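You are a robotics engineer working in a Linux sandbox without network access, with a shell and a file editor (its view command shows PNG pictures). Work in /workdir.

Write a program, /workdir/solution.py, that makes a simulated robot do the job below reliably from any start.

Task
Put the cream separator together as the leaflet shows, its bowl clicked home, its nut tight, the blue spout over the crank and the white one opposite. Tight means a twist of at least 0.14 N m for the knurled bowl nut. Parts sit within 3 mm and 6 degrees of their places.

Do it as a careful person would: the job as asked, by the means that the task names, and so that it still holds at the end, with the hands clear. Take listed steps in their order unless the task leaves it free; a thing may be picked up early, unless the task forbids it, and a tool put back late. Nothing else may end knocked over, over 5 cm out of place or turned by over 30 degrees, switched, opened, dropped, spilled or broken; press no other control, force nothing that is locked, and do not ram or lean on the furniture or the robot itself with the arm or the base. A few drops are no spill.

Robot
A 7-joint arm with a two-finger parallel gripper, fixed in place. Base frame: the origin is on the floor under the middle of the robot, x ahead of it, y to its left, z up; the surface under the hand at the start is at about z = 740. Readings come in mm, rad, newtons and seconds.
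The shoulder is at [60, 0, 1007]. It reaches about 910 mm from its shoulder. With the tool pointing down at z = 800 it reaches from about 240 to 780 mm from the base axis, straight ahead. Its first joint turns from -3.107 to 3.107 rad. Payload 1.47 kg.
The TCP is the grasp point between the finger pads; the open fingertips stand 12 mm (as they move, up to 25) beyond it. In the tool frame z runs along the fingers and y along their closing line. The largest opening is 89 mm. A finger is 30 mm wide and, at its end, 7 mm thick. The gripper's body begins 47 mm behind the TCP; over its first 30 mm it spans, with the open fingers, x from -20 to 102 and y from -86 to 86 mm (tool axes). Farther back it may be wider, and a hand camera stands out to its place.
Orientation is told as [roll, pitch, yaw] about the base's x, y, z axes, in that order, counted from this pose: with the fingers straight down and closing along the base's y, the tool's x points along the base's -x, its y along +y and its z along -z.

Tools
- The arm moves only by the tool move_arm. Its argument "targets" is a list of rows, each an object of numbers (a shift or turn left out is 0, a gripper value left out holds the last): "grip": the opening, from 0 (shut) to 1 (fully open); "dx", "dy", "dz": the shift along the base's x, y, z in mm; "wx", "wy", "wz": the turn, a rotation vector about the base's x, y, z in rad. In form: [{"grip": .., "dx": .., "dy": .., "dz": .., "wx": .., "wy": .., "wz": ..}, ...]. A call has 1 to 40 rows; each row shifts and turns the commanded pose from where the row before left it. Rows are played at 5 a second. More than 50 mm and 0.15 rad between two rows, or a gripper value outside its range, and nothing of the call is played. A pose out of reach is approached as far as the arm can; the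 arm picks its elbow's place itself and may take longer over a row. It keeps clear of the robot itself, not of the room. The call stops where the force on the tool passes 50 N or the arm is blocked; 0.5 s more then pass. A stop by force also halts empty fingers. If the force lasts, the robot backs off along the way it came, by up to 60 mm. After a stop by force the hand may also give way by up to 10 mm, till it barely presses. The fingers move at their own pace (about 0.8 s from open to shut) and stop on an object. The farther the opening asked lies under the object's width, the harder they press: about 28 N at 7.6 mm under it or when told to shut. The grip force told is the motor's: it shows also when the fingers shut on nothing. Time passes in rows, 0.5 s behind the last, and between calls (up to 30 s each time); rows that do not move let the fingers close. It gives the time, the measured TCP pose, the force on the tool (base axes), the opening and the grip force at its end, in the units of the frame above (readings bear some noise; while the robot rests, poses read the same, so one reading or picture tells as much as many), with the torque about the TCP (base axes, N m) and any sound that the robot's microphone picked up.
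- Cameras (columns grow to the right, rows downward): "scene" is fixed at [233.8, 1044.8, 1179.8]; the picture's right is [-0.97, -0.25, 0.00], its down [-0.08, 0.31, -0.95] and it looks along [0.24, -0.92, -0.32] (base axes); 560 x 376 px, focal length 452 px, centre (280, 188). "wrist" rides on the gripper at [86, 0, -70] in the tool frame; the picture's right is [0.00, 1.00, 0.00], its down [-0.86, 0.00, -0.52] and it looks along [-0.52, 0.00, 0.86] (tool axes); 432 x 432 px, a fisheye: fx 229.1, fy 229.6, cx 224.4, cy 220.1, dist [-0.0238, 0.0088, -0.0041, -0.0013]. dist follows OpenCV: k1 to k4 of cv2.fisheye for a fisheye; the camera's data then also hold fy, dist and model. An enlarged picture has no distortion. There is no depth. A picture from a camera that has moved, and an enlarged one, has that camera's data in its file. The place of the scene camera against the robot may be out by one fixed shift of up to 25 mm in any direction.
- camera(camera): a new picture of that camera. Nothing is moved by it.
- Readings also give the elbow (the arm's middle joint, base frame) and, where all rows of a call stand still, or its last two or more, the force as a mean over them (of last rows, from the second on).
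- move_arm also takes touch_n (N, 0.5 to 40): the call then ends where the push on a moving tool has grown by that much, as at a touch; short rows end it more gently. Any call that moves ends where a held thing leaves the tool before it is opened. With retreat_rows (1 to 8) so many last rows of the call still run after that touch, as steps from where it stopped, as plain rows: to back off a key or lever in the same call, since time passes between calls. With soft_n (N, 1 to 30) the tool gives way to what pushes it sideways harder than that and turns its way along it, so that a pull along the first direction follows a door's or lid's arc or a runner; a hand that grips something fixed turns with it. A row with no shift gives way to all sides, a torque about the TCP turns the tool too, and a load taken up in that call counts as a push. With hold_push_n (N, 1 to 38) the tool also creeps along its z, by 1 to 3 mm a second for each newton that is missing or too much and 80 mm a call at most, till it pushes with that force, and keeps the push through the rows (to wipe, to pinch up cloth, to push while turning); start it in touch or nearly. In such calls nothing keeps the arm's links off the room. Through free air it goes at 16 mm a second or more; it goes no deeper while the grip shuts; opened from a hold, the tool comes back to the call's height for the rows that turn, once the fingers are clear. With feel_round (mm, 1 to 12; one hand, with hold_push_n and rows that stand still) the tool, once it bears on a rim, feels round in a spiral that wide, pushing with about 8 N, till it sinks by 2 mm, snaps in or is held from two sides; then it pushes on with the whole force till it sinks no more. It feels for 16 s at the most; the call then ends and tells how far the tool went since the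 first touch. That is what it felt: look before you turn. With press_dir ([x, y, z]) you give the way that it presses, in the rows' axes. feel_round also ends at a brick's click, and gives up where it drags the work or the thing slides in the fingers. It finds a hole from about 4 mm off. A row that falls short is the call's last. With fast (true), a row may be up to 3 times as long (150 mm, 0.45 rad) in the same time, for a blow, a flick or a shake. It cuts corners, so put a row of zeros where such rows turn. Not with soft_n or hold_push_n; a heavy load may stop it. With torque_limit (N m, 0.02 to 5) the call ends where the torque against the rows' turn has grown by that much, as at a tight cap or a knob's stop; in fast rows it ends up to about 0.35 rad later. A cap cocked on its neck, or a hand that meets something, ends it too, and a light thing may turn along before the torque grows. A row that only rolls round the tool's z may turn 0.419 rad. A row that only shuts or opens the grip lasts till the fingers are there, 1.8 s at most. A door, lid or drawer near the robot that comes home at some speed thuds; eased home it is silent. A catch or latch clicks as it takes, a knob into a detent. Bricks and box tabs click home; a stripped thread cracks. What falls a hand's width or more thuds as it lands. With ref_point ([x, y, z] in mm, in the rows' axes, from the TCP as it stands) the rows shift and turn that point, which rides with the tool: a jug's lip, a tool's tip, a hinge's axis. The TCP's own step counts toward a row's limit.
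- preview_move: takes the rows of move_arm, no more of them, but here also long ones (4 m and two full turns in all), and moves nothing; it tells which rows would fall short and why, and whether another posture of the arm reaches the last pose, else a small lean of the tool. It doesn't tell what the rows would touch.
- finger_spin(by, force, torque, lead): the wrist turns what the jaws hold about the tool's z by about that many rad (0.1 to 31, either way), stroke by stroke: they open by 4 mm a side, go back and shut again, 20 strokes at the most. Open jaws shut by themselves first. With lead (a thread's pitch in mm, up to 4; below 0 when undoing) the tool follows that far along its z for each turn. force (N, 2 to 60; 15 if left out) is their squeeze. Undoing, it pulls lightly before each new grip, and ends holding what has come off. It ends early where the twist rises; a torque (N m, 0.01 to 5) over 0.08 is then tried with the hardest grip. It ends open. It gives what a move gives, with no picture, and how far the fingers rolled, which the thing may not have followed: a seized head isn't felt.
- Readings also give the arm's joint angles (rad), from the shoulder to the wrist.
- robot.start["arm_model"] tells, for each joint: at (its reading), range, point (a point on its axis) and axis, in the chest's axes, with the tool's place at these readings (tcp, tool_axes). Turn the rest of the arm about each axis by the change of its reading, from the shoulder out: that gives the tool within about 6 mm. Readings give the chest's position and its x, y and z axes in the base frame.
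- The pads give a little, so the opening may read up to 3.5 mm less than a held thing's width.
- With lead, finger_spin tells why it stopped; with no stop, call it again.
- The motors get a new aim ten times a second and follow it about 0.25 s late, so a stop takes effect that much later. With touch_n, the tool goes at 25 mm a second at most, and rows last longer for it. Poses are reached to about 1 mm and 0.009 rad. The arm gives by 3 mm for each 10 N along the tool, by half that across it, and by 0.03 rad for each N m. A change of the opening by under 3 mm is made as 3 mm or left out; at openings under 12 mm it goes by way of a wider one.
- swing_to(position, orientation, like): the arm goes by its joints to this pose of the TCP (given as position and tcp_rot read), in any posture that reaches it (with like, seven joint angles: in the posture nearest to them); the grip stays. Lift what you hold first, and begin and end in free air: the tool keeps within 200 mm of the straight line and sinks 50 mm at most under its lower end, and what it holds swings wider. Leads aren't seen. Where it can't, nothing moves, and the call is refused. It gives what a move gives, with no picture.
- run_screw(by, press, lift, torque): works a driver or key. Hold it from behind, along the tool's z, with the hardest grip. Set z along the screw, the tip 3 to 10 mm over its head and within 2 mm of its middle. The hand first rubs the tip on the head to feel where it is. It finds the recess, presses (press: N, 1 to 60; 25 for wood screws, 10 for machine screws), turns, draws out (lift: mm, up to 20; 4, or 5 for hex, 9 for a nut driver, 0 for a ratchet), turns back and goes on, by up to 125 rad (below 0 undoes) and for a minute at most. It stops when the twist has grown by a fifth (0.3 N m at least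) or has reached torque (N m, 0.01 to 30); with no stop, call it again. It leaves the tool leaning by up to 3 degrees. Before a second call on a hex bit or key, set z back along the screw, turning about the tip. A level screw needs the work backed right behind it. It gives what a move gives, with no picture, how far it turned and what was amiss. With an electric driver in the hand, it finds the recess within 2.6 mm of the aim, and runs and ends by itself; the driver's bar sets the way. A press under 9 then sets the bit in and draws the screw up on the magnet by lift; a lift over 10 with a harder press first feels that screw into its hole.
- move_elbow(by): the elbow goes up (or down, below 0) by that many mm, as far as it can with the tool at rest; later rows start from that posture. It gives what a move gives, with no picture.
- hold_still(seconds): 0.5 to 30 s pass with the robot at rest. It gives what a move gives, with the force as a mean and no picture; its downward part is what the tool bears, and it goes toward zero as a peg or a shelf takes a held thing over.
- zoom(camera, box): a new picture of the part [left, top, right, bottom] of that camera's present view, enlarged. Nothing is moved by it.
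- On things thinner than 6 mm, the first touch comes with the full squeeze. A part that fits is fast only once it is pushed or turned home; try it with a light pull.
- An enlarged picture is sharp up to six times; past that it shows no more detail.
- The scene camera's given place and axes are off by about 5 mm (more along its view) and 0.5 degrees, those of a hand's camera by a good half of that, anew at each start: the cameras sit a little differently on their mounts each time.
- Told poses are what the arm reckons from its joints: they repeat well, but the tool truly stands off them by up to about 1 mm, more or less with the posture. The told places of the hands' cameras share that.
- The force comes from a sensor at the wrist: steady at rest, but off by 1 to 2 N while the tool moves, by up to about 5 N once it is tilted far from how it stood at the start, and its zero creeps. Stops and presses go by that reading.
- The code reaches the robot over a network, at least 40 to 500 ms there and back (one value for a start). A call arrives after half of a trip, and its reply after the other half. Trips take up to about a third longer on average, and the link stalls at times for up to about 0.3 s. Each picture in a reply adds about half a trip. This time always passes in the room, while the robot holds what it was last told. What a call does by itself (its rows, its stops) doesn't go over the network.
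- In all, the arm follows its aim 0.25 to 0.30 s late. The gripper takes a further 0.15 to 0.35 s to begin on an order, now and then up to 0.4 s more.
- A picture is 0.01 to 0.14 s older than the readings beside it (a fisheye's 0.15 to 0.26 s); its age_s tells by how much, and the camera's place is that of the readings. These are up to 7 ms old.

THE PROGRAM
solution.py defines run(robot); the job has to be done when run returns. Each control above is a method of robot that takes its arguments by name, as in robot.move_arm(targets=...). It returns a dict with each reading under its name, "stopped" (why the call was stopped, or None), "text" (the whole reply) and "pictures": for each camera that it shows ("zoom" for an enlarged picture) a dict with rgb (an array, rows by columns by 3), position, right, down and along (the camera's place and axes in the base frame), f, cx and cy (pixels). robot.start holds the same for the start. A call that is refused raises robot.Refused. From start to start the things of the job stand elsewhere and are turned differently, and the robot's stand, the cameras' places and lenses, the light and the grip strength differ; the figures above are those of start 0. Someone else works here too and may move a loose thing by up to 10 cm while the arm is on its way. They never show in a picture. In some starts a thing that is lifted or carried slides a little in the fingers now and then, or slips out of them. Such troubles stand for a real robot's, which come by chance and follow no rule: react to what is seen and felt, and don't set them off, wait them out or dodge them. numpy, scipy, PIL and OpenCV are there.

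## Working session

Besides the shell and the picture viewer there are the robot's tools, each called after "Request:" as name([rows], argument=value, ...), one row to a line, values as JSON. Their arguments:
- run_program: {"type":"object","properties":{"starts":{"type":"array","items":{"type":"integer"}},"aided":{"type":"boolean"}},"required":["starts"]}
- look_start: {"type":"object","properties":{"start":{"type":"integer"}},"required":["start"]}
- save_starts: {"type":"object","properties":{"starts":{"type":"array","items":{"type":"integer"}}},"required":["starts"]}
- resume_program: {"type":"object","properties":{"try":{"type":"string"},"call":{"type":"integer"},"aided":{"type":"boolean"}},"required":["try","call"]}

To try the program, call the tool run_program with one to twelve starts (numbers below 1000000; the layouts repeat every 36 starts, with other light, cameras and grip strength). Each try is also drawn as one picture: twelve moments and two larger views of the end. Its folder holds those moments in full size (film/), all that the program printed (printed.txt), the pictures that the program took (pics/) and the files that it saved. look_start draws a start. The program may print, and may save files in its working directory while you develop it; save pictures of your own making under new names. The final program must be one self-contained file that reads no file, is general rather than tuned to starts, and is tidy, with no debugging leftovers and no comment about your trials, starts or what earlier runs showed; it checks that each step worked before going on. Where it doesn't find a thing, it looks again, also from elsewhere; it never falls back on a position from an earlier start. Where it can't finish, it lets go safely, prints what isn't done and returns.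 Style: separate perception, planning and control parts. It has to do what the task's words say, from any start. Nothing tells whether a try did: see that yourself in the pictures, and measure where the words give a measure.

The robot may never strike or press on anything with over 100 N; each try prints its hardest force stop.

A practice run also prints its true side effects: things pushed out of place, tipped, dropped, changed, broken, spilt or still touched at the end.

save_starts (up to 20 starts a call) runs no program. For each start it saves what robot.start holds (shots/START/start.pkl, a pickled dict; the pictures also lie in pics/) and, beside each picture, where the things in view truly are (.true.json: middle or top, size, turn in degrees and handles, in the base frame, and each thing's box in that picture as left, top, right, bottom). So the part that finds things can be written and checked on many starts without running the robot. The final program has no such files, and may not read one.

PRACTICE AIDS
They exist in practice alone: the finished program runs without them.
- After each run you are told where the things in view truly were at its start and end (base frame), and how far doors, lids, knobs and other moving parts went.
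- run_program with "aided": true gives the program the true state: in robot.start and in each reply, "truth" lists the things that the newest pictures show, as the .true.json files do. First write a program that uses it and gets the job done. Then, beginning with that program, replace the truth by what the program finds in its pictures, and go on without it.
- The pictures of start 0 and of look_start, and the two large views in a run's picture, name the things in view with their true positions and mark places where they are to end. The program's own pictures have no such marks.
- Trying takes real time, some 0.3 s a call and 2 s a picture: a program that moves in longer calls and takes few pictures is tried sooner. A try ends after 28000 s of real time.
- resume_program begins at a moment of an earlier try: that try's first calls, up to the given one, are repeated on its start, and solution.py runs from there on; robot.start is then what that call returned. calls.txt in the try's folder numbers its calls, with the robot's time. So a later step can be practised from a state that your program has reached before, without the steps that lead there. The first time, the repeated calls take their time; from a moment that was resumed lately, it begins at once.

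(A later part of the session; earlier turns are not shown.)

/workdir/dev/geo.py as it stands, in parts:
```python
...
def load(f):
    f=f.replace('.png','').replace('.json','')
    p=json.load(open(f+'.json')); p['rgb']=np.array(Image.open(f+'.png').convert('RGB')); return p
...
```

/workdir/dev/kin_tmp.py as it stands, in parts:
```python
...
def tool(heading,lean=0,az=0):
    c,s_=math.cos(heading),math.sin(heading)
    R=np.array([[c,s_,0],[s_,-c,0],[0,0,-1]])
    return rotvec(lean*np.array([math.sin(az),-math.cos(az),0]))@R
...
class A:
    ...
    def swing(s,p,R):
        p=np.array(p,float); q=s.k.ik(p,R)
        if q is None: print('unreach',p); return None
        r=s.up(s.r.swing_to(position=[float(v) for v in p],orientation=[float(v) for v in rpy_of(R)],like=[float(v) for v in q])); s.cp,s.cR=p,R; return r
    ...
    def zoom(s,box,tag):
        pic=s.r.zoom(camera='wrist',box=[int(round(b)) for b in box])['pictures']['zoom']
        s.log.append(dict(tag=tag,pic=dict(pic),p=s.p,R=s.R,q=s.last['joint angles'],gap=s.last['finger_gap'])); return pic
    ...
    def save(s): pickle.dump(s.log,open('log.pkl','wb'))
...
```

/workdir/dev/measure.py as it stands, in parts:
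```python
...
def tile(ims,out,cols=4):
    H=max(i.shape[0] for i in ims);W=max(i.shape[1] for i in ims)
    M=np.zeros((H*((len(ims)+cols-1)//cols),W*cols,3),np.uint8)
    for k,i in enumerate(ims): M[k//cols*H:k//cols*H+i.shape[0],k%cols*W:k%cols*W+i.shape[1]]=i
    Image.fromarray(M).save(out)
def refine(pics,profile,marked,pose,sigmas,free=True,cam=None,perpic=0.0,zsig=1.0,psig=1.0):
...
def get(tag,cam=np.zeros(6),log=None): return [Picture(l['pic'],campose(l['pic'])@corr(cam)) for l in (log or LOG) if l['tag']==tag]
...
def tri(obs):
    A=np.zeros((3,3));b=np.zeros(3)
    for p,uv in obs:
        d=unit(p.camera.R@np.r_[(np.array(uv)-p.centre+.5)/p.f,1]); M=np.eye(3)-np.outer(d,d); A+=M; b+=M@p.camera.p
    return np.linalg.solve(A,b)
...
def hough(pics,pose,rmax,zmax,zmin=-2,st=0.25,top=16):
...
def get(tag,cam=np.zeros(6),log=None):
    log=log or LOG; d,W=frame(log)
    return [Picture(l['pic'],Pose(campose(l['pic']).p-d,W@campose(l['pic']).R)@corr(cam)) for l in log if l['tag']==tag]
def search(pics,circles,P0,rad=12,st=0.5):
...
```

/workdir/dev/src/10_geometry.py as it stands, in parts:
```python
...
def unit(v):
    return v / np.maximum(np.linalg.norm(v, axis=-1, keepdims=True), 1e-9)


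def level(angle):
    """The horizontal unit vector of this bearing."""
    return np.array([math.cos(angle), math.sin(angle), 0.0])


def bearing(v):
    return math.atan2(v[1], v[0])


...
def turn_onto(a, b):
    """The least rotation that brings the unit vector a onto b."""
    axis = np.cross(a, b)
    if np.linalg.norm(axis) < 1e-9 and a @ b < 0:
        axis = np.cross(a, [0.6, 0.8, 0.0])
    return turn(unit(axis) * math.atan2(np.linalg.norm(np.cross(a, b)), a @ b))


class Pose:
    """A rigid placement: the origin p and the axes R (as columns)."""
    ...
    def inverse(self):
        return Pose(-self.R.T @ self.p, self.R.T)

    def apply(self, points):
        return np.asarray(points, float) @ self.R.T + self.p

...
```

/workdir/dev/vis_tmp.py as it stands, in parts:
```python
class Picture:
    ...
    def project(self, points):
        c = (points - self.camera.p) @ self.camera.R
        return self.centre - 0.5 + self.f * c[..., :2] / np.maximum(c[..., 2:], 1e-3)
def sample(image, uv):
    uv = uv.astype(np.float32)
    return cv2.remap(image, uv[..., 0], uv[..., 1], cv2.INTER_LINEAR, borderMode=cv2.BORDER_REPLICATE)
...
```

View /tmp/m.png

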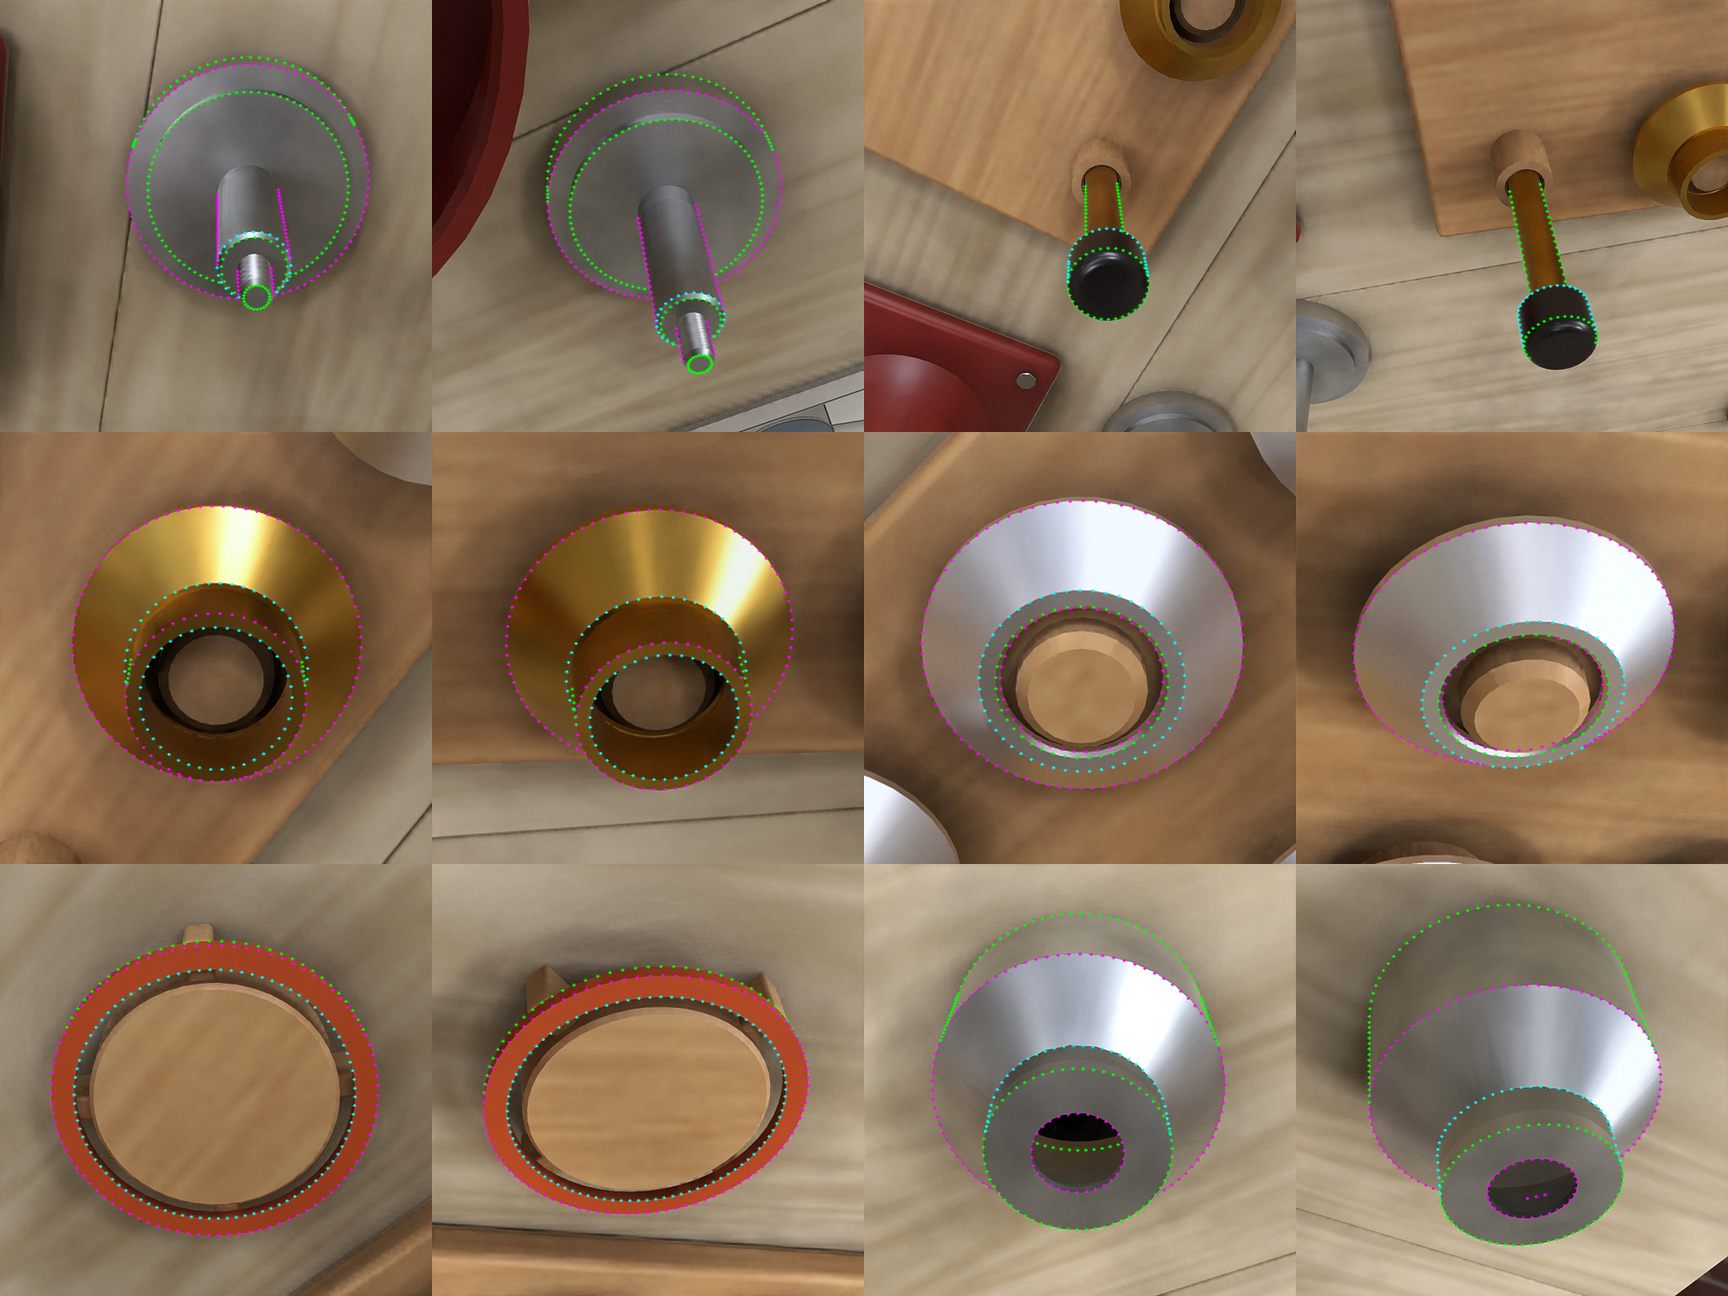

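View /tmp/m2.png

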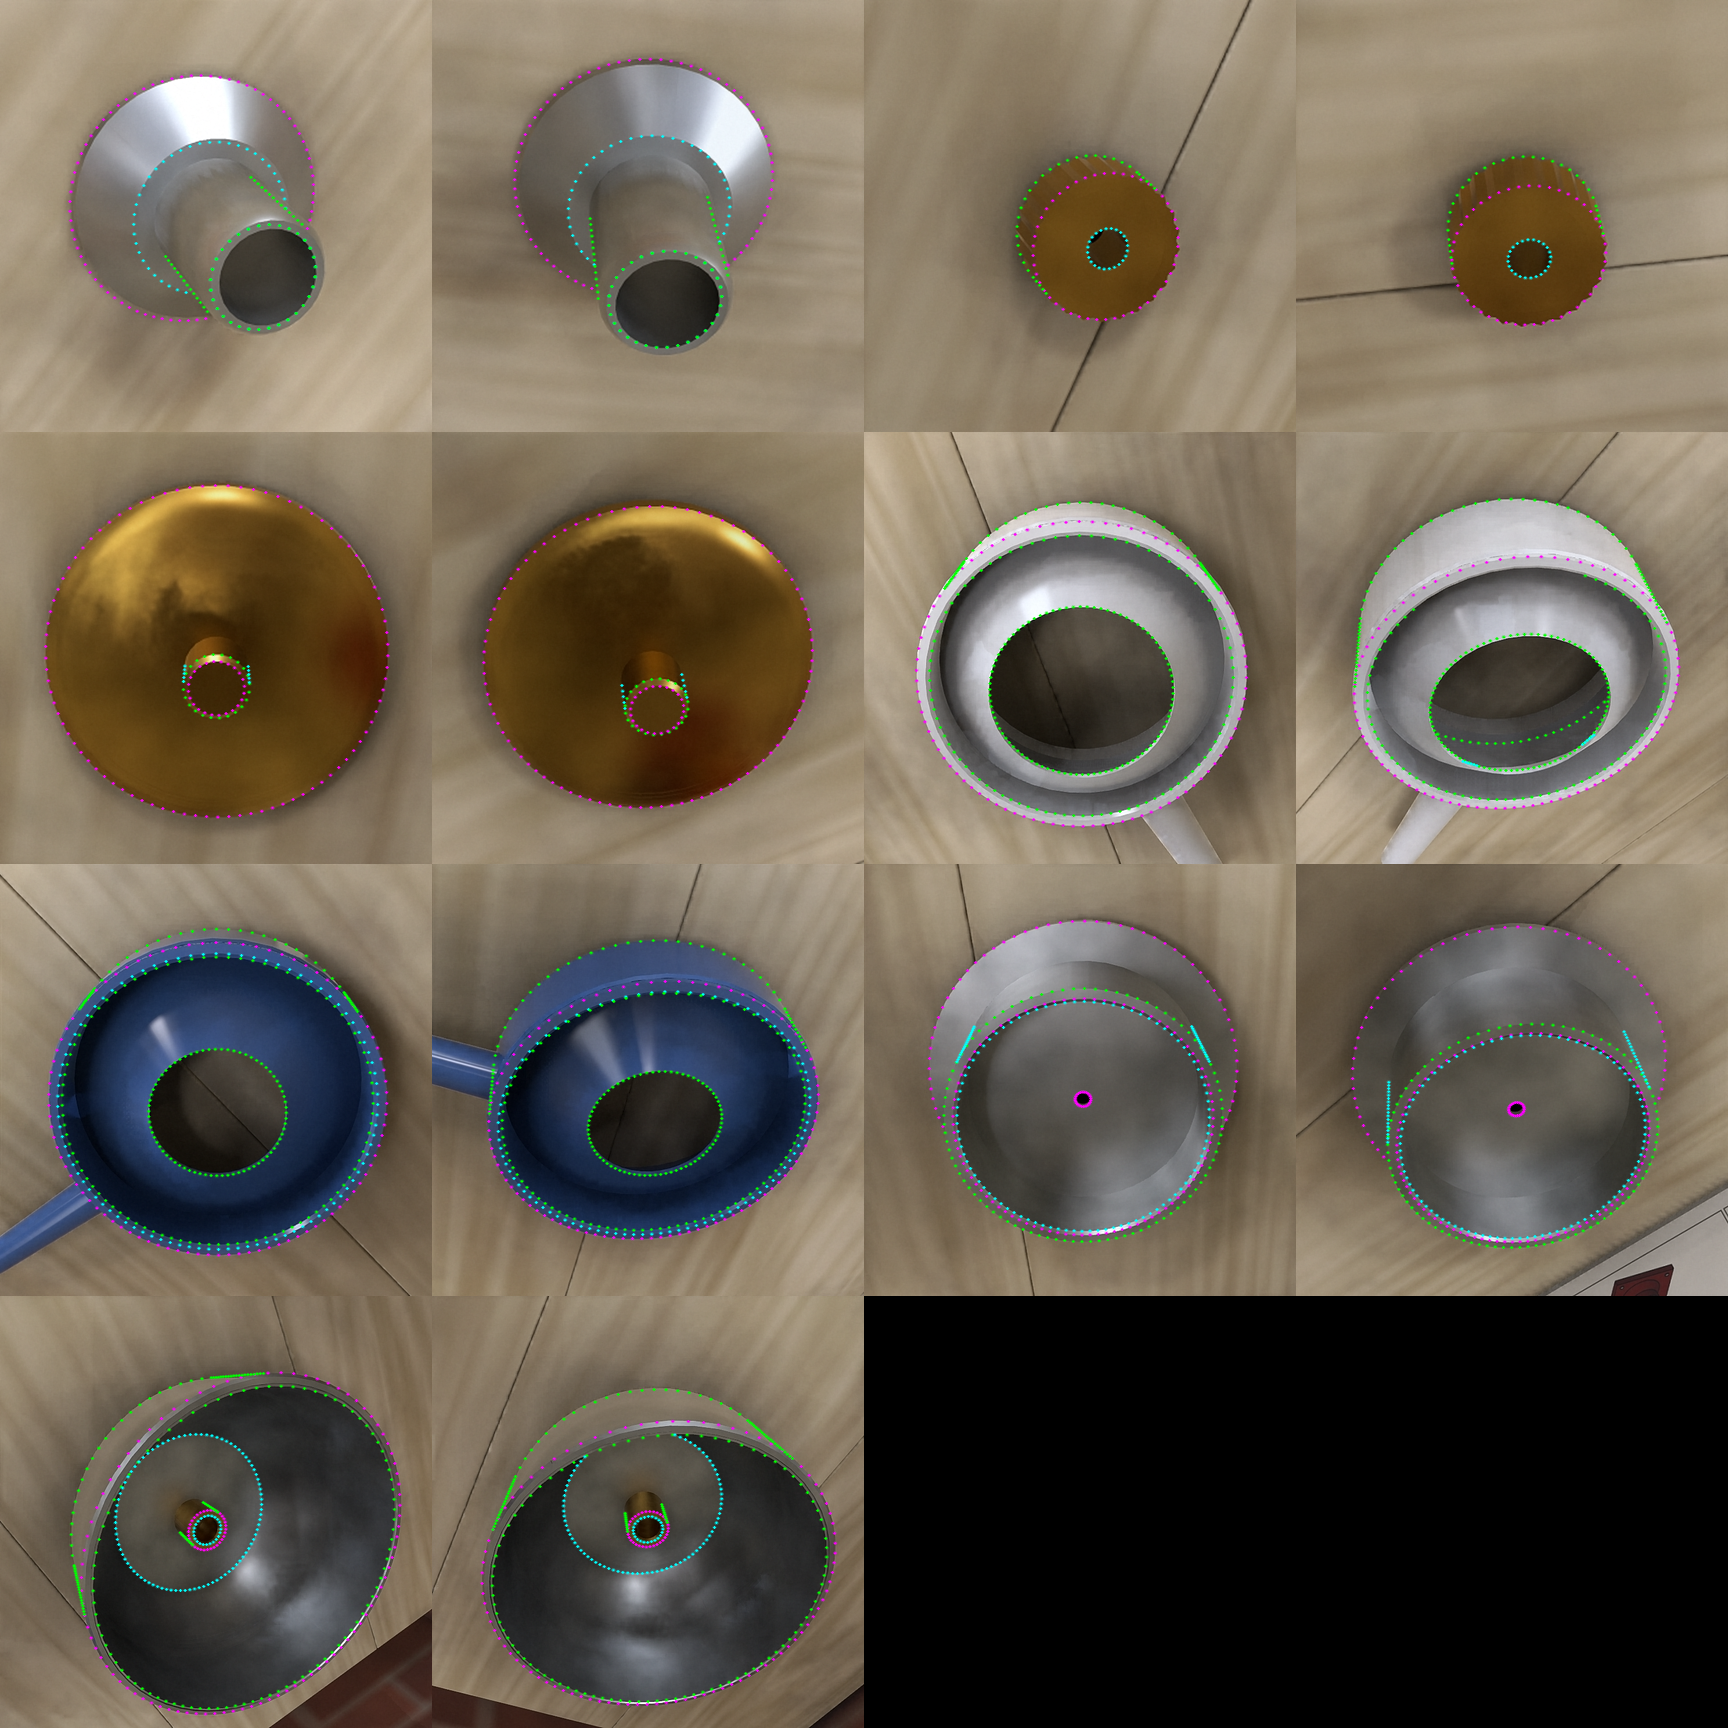

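```bash
cd /workdir
cat > /tmp/t.py <<'E'
exec(open('dev/measure.py').read())
cam=np.load('dev/cam0.npy')
pics=get('carrier',cam); po,s=search(pics,[(9.5,44),(26,2)],(695,445,740),3,0.25); print(po.p,s,hough(pics,po,28,48,top=10))
po,pr,_,q,pp=refine(pics,[(26,0),(26,2),(16.5,12),(12,12),(12,42),(11,44),(9.5,44),(9.5,14),(24,0),(26,0)],[1,2,4,5,6],po,[3,2,1.5,1.5],perpic=0.1,zsig=0.01,psig=0.7);print(po.p,pr.round(1).tolist(),q)
pics=get('nut',cam); po,s=search(pics,[(4.2,14)],(792,299,740),3,0.25); print(po.p,s,hough(pics,po,18,18,top=6))
tile([p.rgb for p in get('ovfar',cam)+get('ovnear',cam)],'/tmp/m.png',5)
E
python3 /tmp/t.py
```

```text
[694.75 446.   740.  ] 1.1197480333646186 [(9.5, 44.25, 0.99), (11.25, 44.25, 0.85), (27.0, 0.5, 0.6), (26.0, 2.75, 0.58), (27.0, 2.25, 0.58), (12.5, 42.0, 0.53), (16.5, 12.25, 0.51), (9.5, 40.75, 0.5), (12.75, 39.0, 0.5), (11.25, 41.5, 0.48)]
[694.76037294 445.93680198 740.00009042] [[26.0, 0.0], [26.0, 2.7], [16.5, 12.2], [12.5, 12.0], [12.6, 41.2], [11.2, 44.2], [9.5, 44.2], [9.5, 14.0], [24.0, 0.0], [26.0, 0.0]] {1: 0.81, 2: 0.83, 4: 0.59, 5: 0.89, 6: 0.99}
[791.75 299.25 740.  ] 1.1172816158330527 [(4.25, 14.75, 0.82), (15.5, 14.75, 0.53), (16.25, 4.25, 0.44), (16.5, 1.75, 0.38), (4.25, 0.25, 0.31), (16.0, 8.75, 0.28)]
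```

View /tmp/m.png

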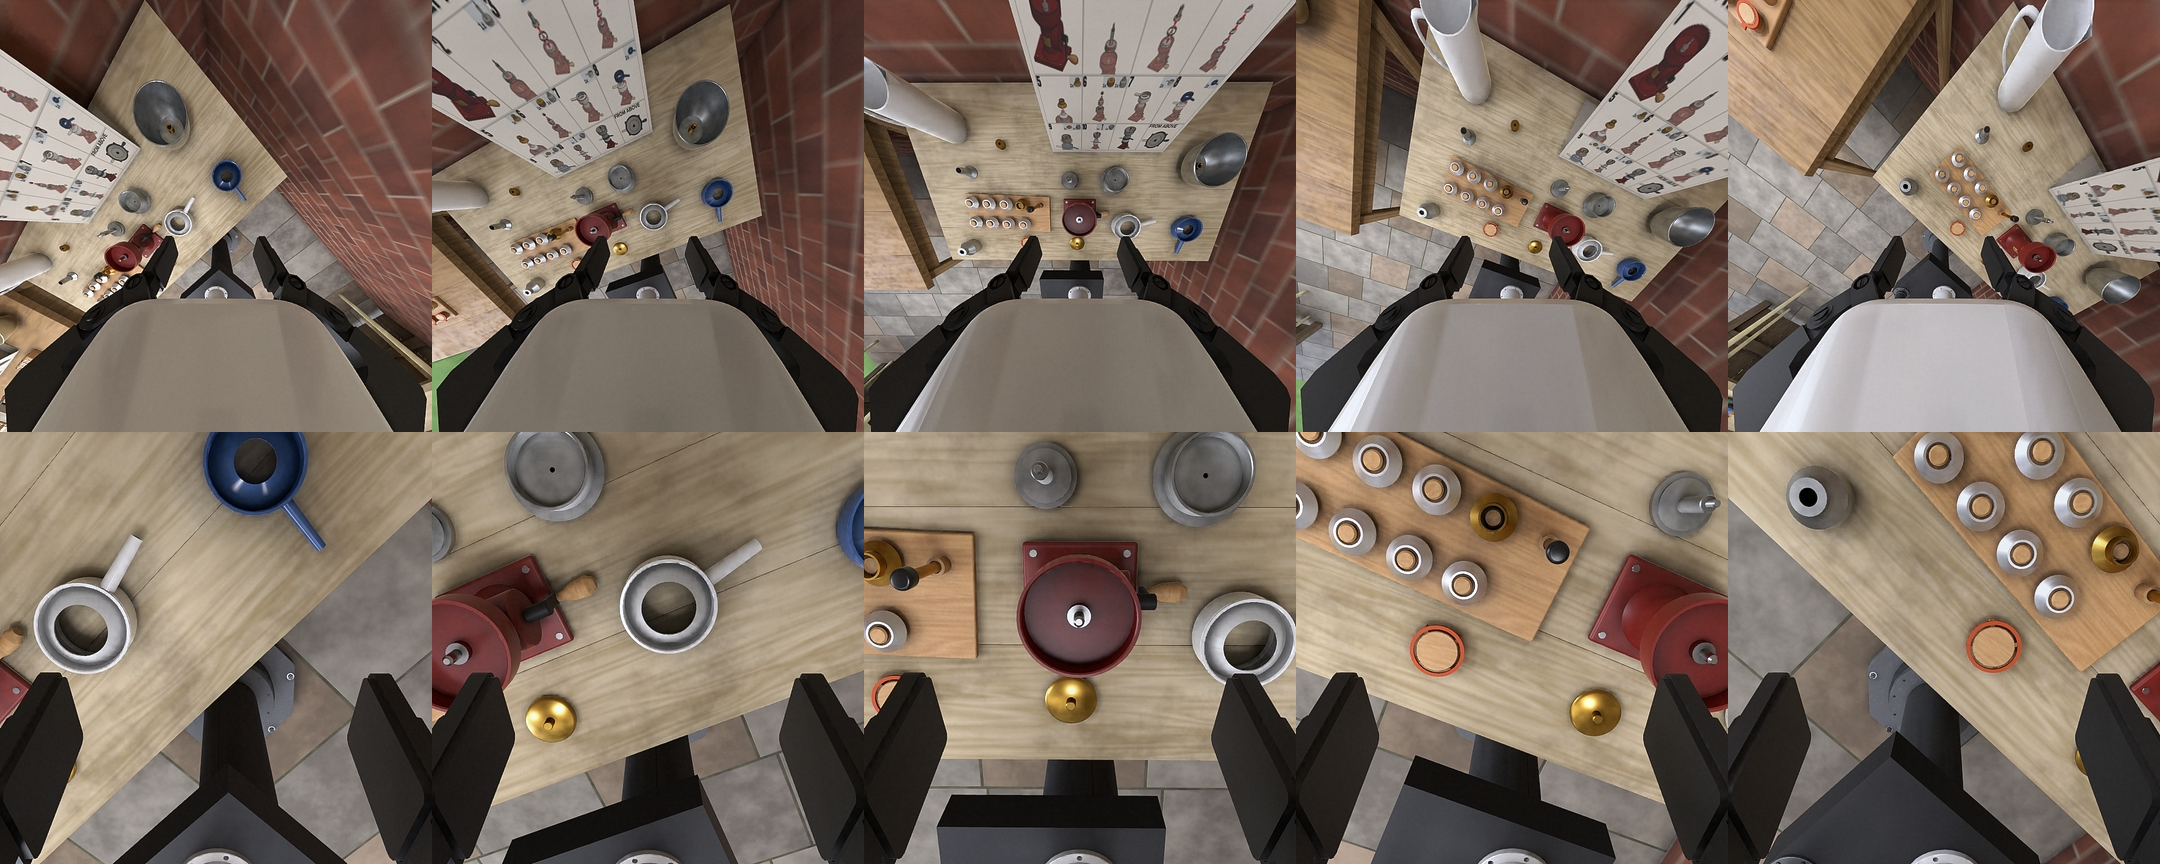

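```bash
cd /workdir; cat > /tmp/t.py <<'E'
exec(open('dev/measure.py').read())
import sys; sys.path.insert(0,'dev'); import geo
np.set_printoptions(precision=1,suppress=True)
cam=np.load('dev/cam0.npy'); F=get('ovfar',cam); N=get('ovnear',cam)
def onz(p,uv,z):
    d=p.camera.R@np.r_[(np.array(uv)-p.centre+.5)/p.f,1]; return p.camera.p+d*(z-p.camera.p[2])/d[2]
print('f',F[0].f,N[0].f)
print('leaf bottom',onz(F[2],(190,152),742),onz(F[2],(307,151),742))
s=geo.load('runs/002_start0/pics/001_zoom'); w=geo.load('runs/003_start0/pics/003_wrist')
print('leaf top',geo.tri([(s,(77,86)),(w,(286,322))]),geo.tri([(s,(334,23)),(w,(65,306))]))
print('rack',onz(N[2],(111,101),752),onz(N[2],(112,225),752),onz(N[4],(165,24),752),onz(N[4],(355,240),752))
print('foot',onz(N[2],(159,110),750),onz(N[2],(273,110),750),onz(N[3],(293,216),750),onz(N[3],(332,122),750))
print('bolts',tri([(N[2],(169,121)),(N[3],(337,138))]),tri([(N[2],(263,121)),(N[1],(95,135))]),onz(N[3],(306,203),751),onz(N[1],(128,203),751))
print('crank handle end',tri([(N[2],(323,160)),(N[1],(165,151))]),'hub end',tri([(N[2],(293,170)),(N[1],(120,173))]))
print('white tip',tri([(N[0],(136,108)),(N[1],(328,113))]),'blue tip',onz(N[0],(322,117),750))
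print('table',onz(F[2],(409,82),740),onz(F[2],(356,260),740),onz(F[3],(104,214),740),onz(F[4],(228,2),740))
print('jug',onz(F[3],(183,88),745),onz(F[4],(288,100),745),tri([(F[3],(147,8)),(F[4],(340,18))]))
B=get('body',cam)
ims=[]
def rect(p,c,z,half,sc=2):
    g=np.arange(-half,half,1/sc); X,Y=np.meshgrid(-g,-g,indexing='ij'); im=sample(p.rgb,p.project(np.dstack([c[0]+X,c[1]+Y,X*0+z]))).copy()
    for k in range(-half//20*20,half,20):
        q=int((half+k)*sc); im[q:q+1,::4]=(0,255,0); im[::4,q:q+1]=(0,255,0)
    return im
ims=[rect(N[1],(530,-30),752,120),rect(N[3],(530,-30),752,120),rect(N[0],(473,-220),770,120),rect(N[0],(440,-471),752,120)]
tile(ims,'/tmp/m.png')
E
python3 /tmp/t.py
```

```text
f 100.7 357.7
leaf bottom [767.1  99.  742. ] [ 770.2 -353.3  742. ]
leaf top [ 910.6   99.6 1011.4] [ 884.3 -292.7 1014.7]
rack [599.3 124.6 752. ] [441.7 134.4 752. ] [454.  487.7 752. ] [440.9 132.8 752. ]
foot [588.7  68.5 750. ] [589.  -67.7 750. ] [460.   62.5 750. ] [587.   72.1 750. ]
bolts [573.7  57.  747.5] [576.8 -56.5 749. ] [482.7  55.4 751. ] [484.  -55.7 751. ]
crank handle end [ 528.7 -129.3  757.7] hub end [529.8 -83.7 805.4]
white tip [ 497.1 -319.6  775.5] blue tip [ 331.4 -460.7  750. ]
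table [ 976.4 -649.7  740. ] [ 283.  -708.7  740. ] [282.7 645.7 740. ] [856.7 764.8 740. ]
jug [845.4 452.6 745. ] [845.4 444.9 745. ] [829.9 462.  912.6]
```

View /tmp/m.png

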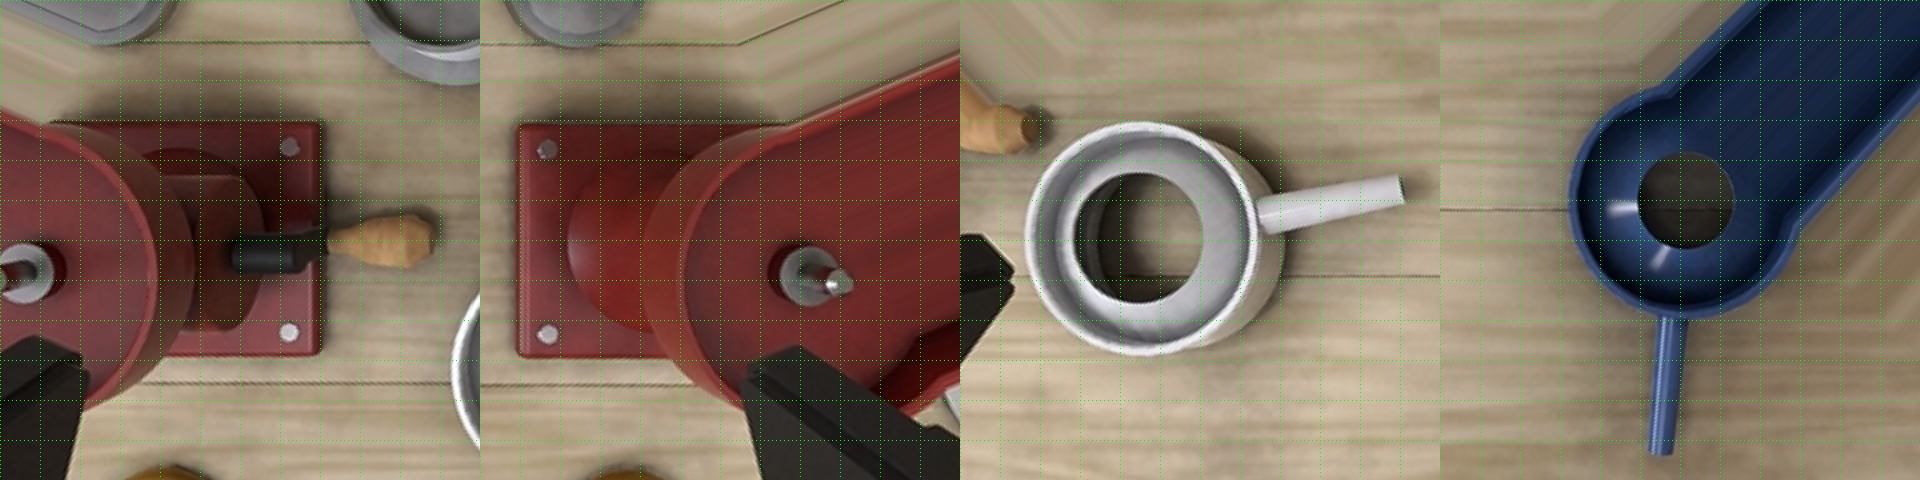

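```bash
cd /workdir
cat > dev/src/20_models.py <<'E'

# ======================================================================== the things

class Shape:
    """A turned part. Its profile runs from the foot up the outside and down the inside, as rows
    (radius, height, whether that rim shows as an edge, colour of the face that follows).
    Attachments are other shapes fixed to it, each with its pose."""

    def __init__(self, rows, attachments=()):
        self.profile = np.array([row[:2] for row in rows] + [rows[0][:2]], float)
        self.rims = [i for i, row in enumerate(rows) if row[2]]
        self.colours = [row[3] for row in rows]
        self.attachments = attachments
        self.radius, self.height = self.profile.max(0)

    def hides(self, points, eye):
        """Which points the part itself hides from the eye (all in the part's frame)."""
        start, along = self.profile[:-1], np.diff(self.profile, axis=0)
        length = np.linalg.norm(along, axis=1)
        along = along / length[:, None]
        nr, nz = along[:, 1] + 1e-4, -along[:, 0]
        p, d = points[:, None], unit(eye - points)[:, None]
        h = nr * start[:, 0] + nz * (start[:, 1] - p[..., 2])
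        a = nr ** 2 * (d[..., :2] ** 2).sum(-1) - (nz * d[..., 2]) ** 2 + 1e-18
        b = nr ** 2 * (p[..., :2] * d[..., :2]).sum(-1) + h * nz * d[..., 2]
        c = nr ** 2 * (p[..., :2] ** 2).sum(-1) - h ** 2
        root = np.sqrt(np.maximum(b * b - a * c, 0))
        hidden = np.zeros(len(points), bool)
        for t in ((root - b) / a, (-root - b) / a):
            hit = p + t[..., None] * d
            r, z = np.hypot(hit[..., 0], hit[..., 1]) - start[:, 0], hit[..., 2] - start[:, 1]
            s = r * along[:, 0] + z * along[:, 1]
            hidden |= ((t > 0.8) & (s >= 0) & (s <= length) & (np.abs(r * nr + z * nz) < 0.02)).any(1)
        return hidden

    def edges(self, eye, step):
        """Points and tangents along the rims and the side outlines that the eye sees."""
        points, tangents = [np.zeros((0, 3))], [np.zeros((0, 3))]
        for r, z in self.profile[self.rims]:
            a = np.linspace(0, 2 * math.pi, int(np.clip(2 * math.pi * r / step, 16, 180 / step)), endpoint=False)
            points.append(np.c_[r * np.cos(a), r * np.sin(a), np.full(len(a), z)])
            tangents.append(np.c_[-np.sin(a), np.cos(a), 0 * a])
        for (r0, z0), (r1, z1) in zip(self.profile[:-1], self.profile[1:]):
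            if z1 - z0 < 5 or min(r0, r1) == 0:
                continue
            cosine = (r0 + (eye[2] - z0) * (r1 - r0) / (z1 - z0)) / max(math.hypot(eye[0], eye[1]), 1e-6)
            if abs(cosine) < 0.9:
                count = int(np.clip((z1 - z0) / step * math.hypot(*unit(eye)[:2]), 1, 24))
                share = (np.arange(count)[:, None] + 0.5) / count
                for side in (-1, 1):
                    out = level(bearing(eye) + side * math.acos(cosine))
                    low, high = r0 * out + z0 * UP, r1 * out + z1 * UP
                    points.append(low + share * (high - low))
                    tangents.append(np.tile(unit(high - low), (count, 1)))
        for shape, pose in self.attachments:
            p, t = shape.edges(pose.inverse().apply(eye), step)
            points.append(pose.apply(p))
            tangents.append(t @ pose.R.T)
        points, tangents = np.vstack(points), np.vstack(tangents)
        seen = ~self.hides(points, eye)
        return points[seen], tangents[seen]

    def patches(self, eye):
        """Points spread over the coloured faces that the eye sees, by colour."""
        found = {}
        for (r0, z0), (r1, z1), colour in zip(self.profile[:-1], self.profile[1:], self.colours):
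            if colour:
                i = np.arange(12)
                share = 0.2 + 0.6 * i / 11
                r = r0 + share * (r1 - r0)
                points = np.c_[r * np.cos(2.4 * i), r * np.sin(2.4 * i), z0 + share * (z1 - z0)]
                found.setdefault(colour, []).append(points)
        for shape, pose in self.attachments:
            for colour, points in shape.patches(pose.inverse().apply(eye)).items():
                found.setdefault(colour, []).append(pose.apply(points))
        found = {colour: np.vstack(points) for colour, points in found.items()}
        found = {colour: points[~self.hides(points, eye)] for colour, points in found.items()}
        return {colour: points for colour, points in found.items() if len(points)}

    def lowest(self, R):
        """How far the part reaches under its origin when it is turned by R."""
        r, z = self.profile.T
        return float(np.max(r * math.hypot(R[2, 0], R[2, 1]) - z * R[2, 2]))


def rod(start, end, radii, colour):
    """An attachment: a plain rod between two points of a part."""
    start, end = np.array(start, float), np.array(end, float)
    length = float(np.linalg.norm(end - start))
    shape = Shape([(0, 0, 0, None), (radii[0], 0, 0, colour), (radii[1], length, 0, None), (0, length, 0, None)])
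    return shape, Pose(start, turn_onto(UP, unit(end - start)))


BOLT = Shape([(0, 0, 0, None), (4.5, 0, 0, None), (4.5, 1.5, 1, "steel"), (0, 1.5, 0, None)])
BODY_ROWS = [(0, 10, 0, None), (45, 10, 0, None), (33, 30, 0, None), (33, 90, 0, None), (56, 107.5, 0, "red"),
             (56, 135, 1, None), (53.3, 135, 1, None), (52, 134, 0, "red"), (52, 115, 0, "red"), (11, 115, 0, None),
             (11, 123, 1, None), (5, 123, 0, None), (5, 139, 1, None), (3, 141, 1, None), (0, 141, 0, None)]
WHITE_ROWS = [(50, 0, 0, None), (51, 7.5, 0, None), (56, 7.5, 1, "white"), (56, 45.7, 1, "white"), (53, 46, 0, None),
              (51.9, 44.6, 1, None), (52, 29, 0, None), (48, 29, 0, "white"), (31.1, 47.4, 1, None),
              (31, 45, 0, None), (46, 27, 0, None), (46, 0, 0, None)]
BLUE_ROWS = [(50, 0, 0, None), (51, 7.5, 0, None), (56, 7.5, 1, "blue"), (56.1, 33, 1, None), (53.2, 33.2, 1, None),
             (52, 32, 1, "blue"), (52, 12, 0, None), (48, 12, 0, "blue"), (23.3, 29.4, 1, None), (23.2, 27, 0, None),
             (46, 10, 0, None), (46, 0, 0, None)]

SHAPES = {
    "body": Shape(BODY_ROWS),
    "base": Shape([(5.3, 0, 0, None), (36, 0, 1, None), (36, 10, 1, "steel"), (29.5, 10, 0, None),
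                   (29.5, 14, 1, "steel"), (9, 14, 0, None), (9, 66, 1, None), (8, 67, 1, None), (4, 67, 0, None),
                   (4, 82, 0, None), (3, 83, 1, None), (0, 83, 0, None), (0, 19, 0, None), (5.3, 19, 0, None)]),
    "ring": Shape([(35, 0, 1, None), (35, 3, 1, "orange"), (30.1, 3, 1, None), (30.1, 0, 0, None)]),
    "carrier": Shape([(26, 0, 0, None), (26, 2.5, 1, "steel"), (16.5, 12, 1, "steel"), (12.5, 12, 0, None),
                      (12.5, 41.5, 0, None), (11.2, 44, 1, None), (9.5, 44, 1, None), (9.5, 0, 0, None)]),
    "disc": Shape([(27, 0, 0, None), (27, 1.5, 1, "steel"), (16.5, 12, 1, "steel"), (13.9, 12, 1, None),
                   (13.2, 11.2, 0, None), (13.2, 9.5, 0, None), (16, 9.5, 0, None), (25.5, 0, 0, None)]),
    "top disc": Shape([(27, 0, 0, None), (27, 1.5, 1, "brass"), (16.5, 12, 1, None), (15.5, 12, 0, "brass"),
                       (15.5, 25, 1, None), (13.1, 25, 1, None), (13.1, 9.5, 0, None), (16, 9.5, 0, None),
                       (25.5, 0, 0, None)]),
    "hood": Shape([(34, 0, 1, None), (34, 31.6, 1, "steel"), (19.4, 46.1, 1, None), (19.4, 57.1, 1, "steel"),
                   (9.6, 57.1, 1, None), (9.6, 52, 0, None), (17, 52, 0, None), (17, 45, 0, None), (31, 31, 0, None),
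                   (31, 0, 0, None)]),
    "nut": Shape([(12, 0, 0, None), (12, 2.5, 0, None), (15.6, 2.5, 1, "brass"), (15.6, 14.5, 1, "brass"),
                  (4.25, 14.5, 1, None), (4.25, 0, 0, None)]),
    "white spout": Shape(WHITE_ROWS),
    "blue spout": Shape(BLUE_ROWS),
    "chamber": Shape([(50, 0, 0, None), (51, 7, 0, None), (56, 7, 0, None), (56, 10.2, 1, "steel"),
                      (43.8, 10.2, 0, None), (43.8, 47.2, 1, None), (41, 47.2, 1, None), (40, 46.2, 1, None),
                      (40, 23.2, 0, "steel"), (2.7, 23.2, 1, None), (2.7, 20, 0, None), (46, 7, 0, None)]),
    "float": Shape([(0, 0, 0, None), (30, 0, 0, None), (35, 2, 0, None), (35, 6.2, 1, "brass"), (6.5, 9, 0, None),
                    (6.5, 20.2, 1, None), (5.5, 21.2, 1, None), (0, 21.2, 0, None)]),
    "tank": Shape([(7, 0, 0, None), (39, 0, 0, None), (39, 8, 0, None), (46, 9, 0, None), (72.6, 39.2, 1, None),
                   (79.3, 87, 1, None), (77.5, 88, 0, None), (75, 88, 1, "steel"), (69, 40, 0, "steel"),
                   (44, 12, 1, None), (10.9, 12, 0, None), (10.9, 32, 1, None), (7.9, 32, 1, None), (7, 30, 0, None)]),
    "plug": Shape([(0, 0, 0, None), (5.8, 0, 0, None), (5.8, 22, 0, "brass"), (5.8, 88, 0, None), (10.8, 88, 1, "black"),
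                   (10.8, 100.7, 1, None), (8, 105, 0, "black"), (0, 105, 0, None)]),
    "jug": Shape([(0, 0, 0, None), (50, 0, 1, "white"), (55, 170, 1, None), (52, 170, 1, "white"), (47, 5, 0, None)]),
}

# The same things with what shows how they are turned: the crank and the tubes lie along their x.
MARKED = {
    "body": Shape(BODY_ROWS, [(BOLT, Pose([x, y, 9.5])) for x in (-56, 56) for y in (-46, 46)]
                  + [rod((58, 0, 65), (84, 0, 65), (8, 8), "black")]),
    "white spout": Shape(WHITE_ROWS, [rod((58, 0, 36), (124, 0, 34), (9, 7), "white")]),
    "blue spout": Shape(BLUE_ROWS, [rod((58, 0, 20), (124, 0, 15), (8, 6), "blue")]),
}

# How high over the table a part's foot is while it waits on its peg or stand.
REST_HEIGHT = {"ring": 12.0, "disc": 25.0, "top disc": 25.0, "plug": 12.0}
TABLE_Z = 740.0
DISC_COUNT = 7

E
cat dev/kin_tmp.py > solution.py; cat >> solution.py <<'E'
def run(robot):
    a=A(robot)
    V=[(az,640,0.54,1050) for az in (-0.85,-0.5,-0.17,0.17,0.55,0.95)]
    N=[(az,430,0.3,1070) for az in (0.95,0.48,0,-0.45,-0.9)]
    for az,r,l,z in N+V:
        a.swing([60+r*math.cos(az),r*math.sin(az),z],tool(az,l,az))
        a.zoom([114,85,334,305],'ov')
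    a.save()
E
```

```text
(no output)
```

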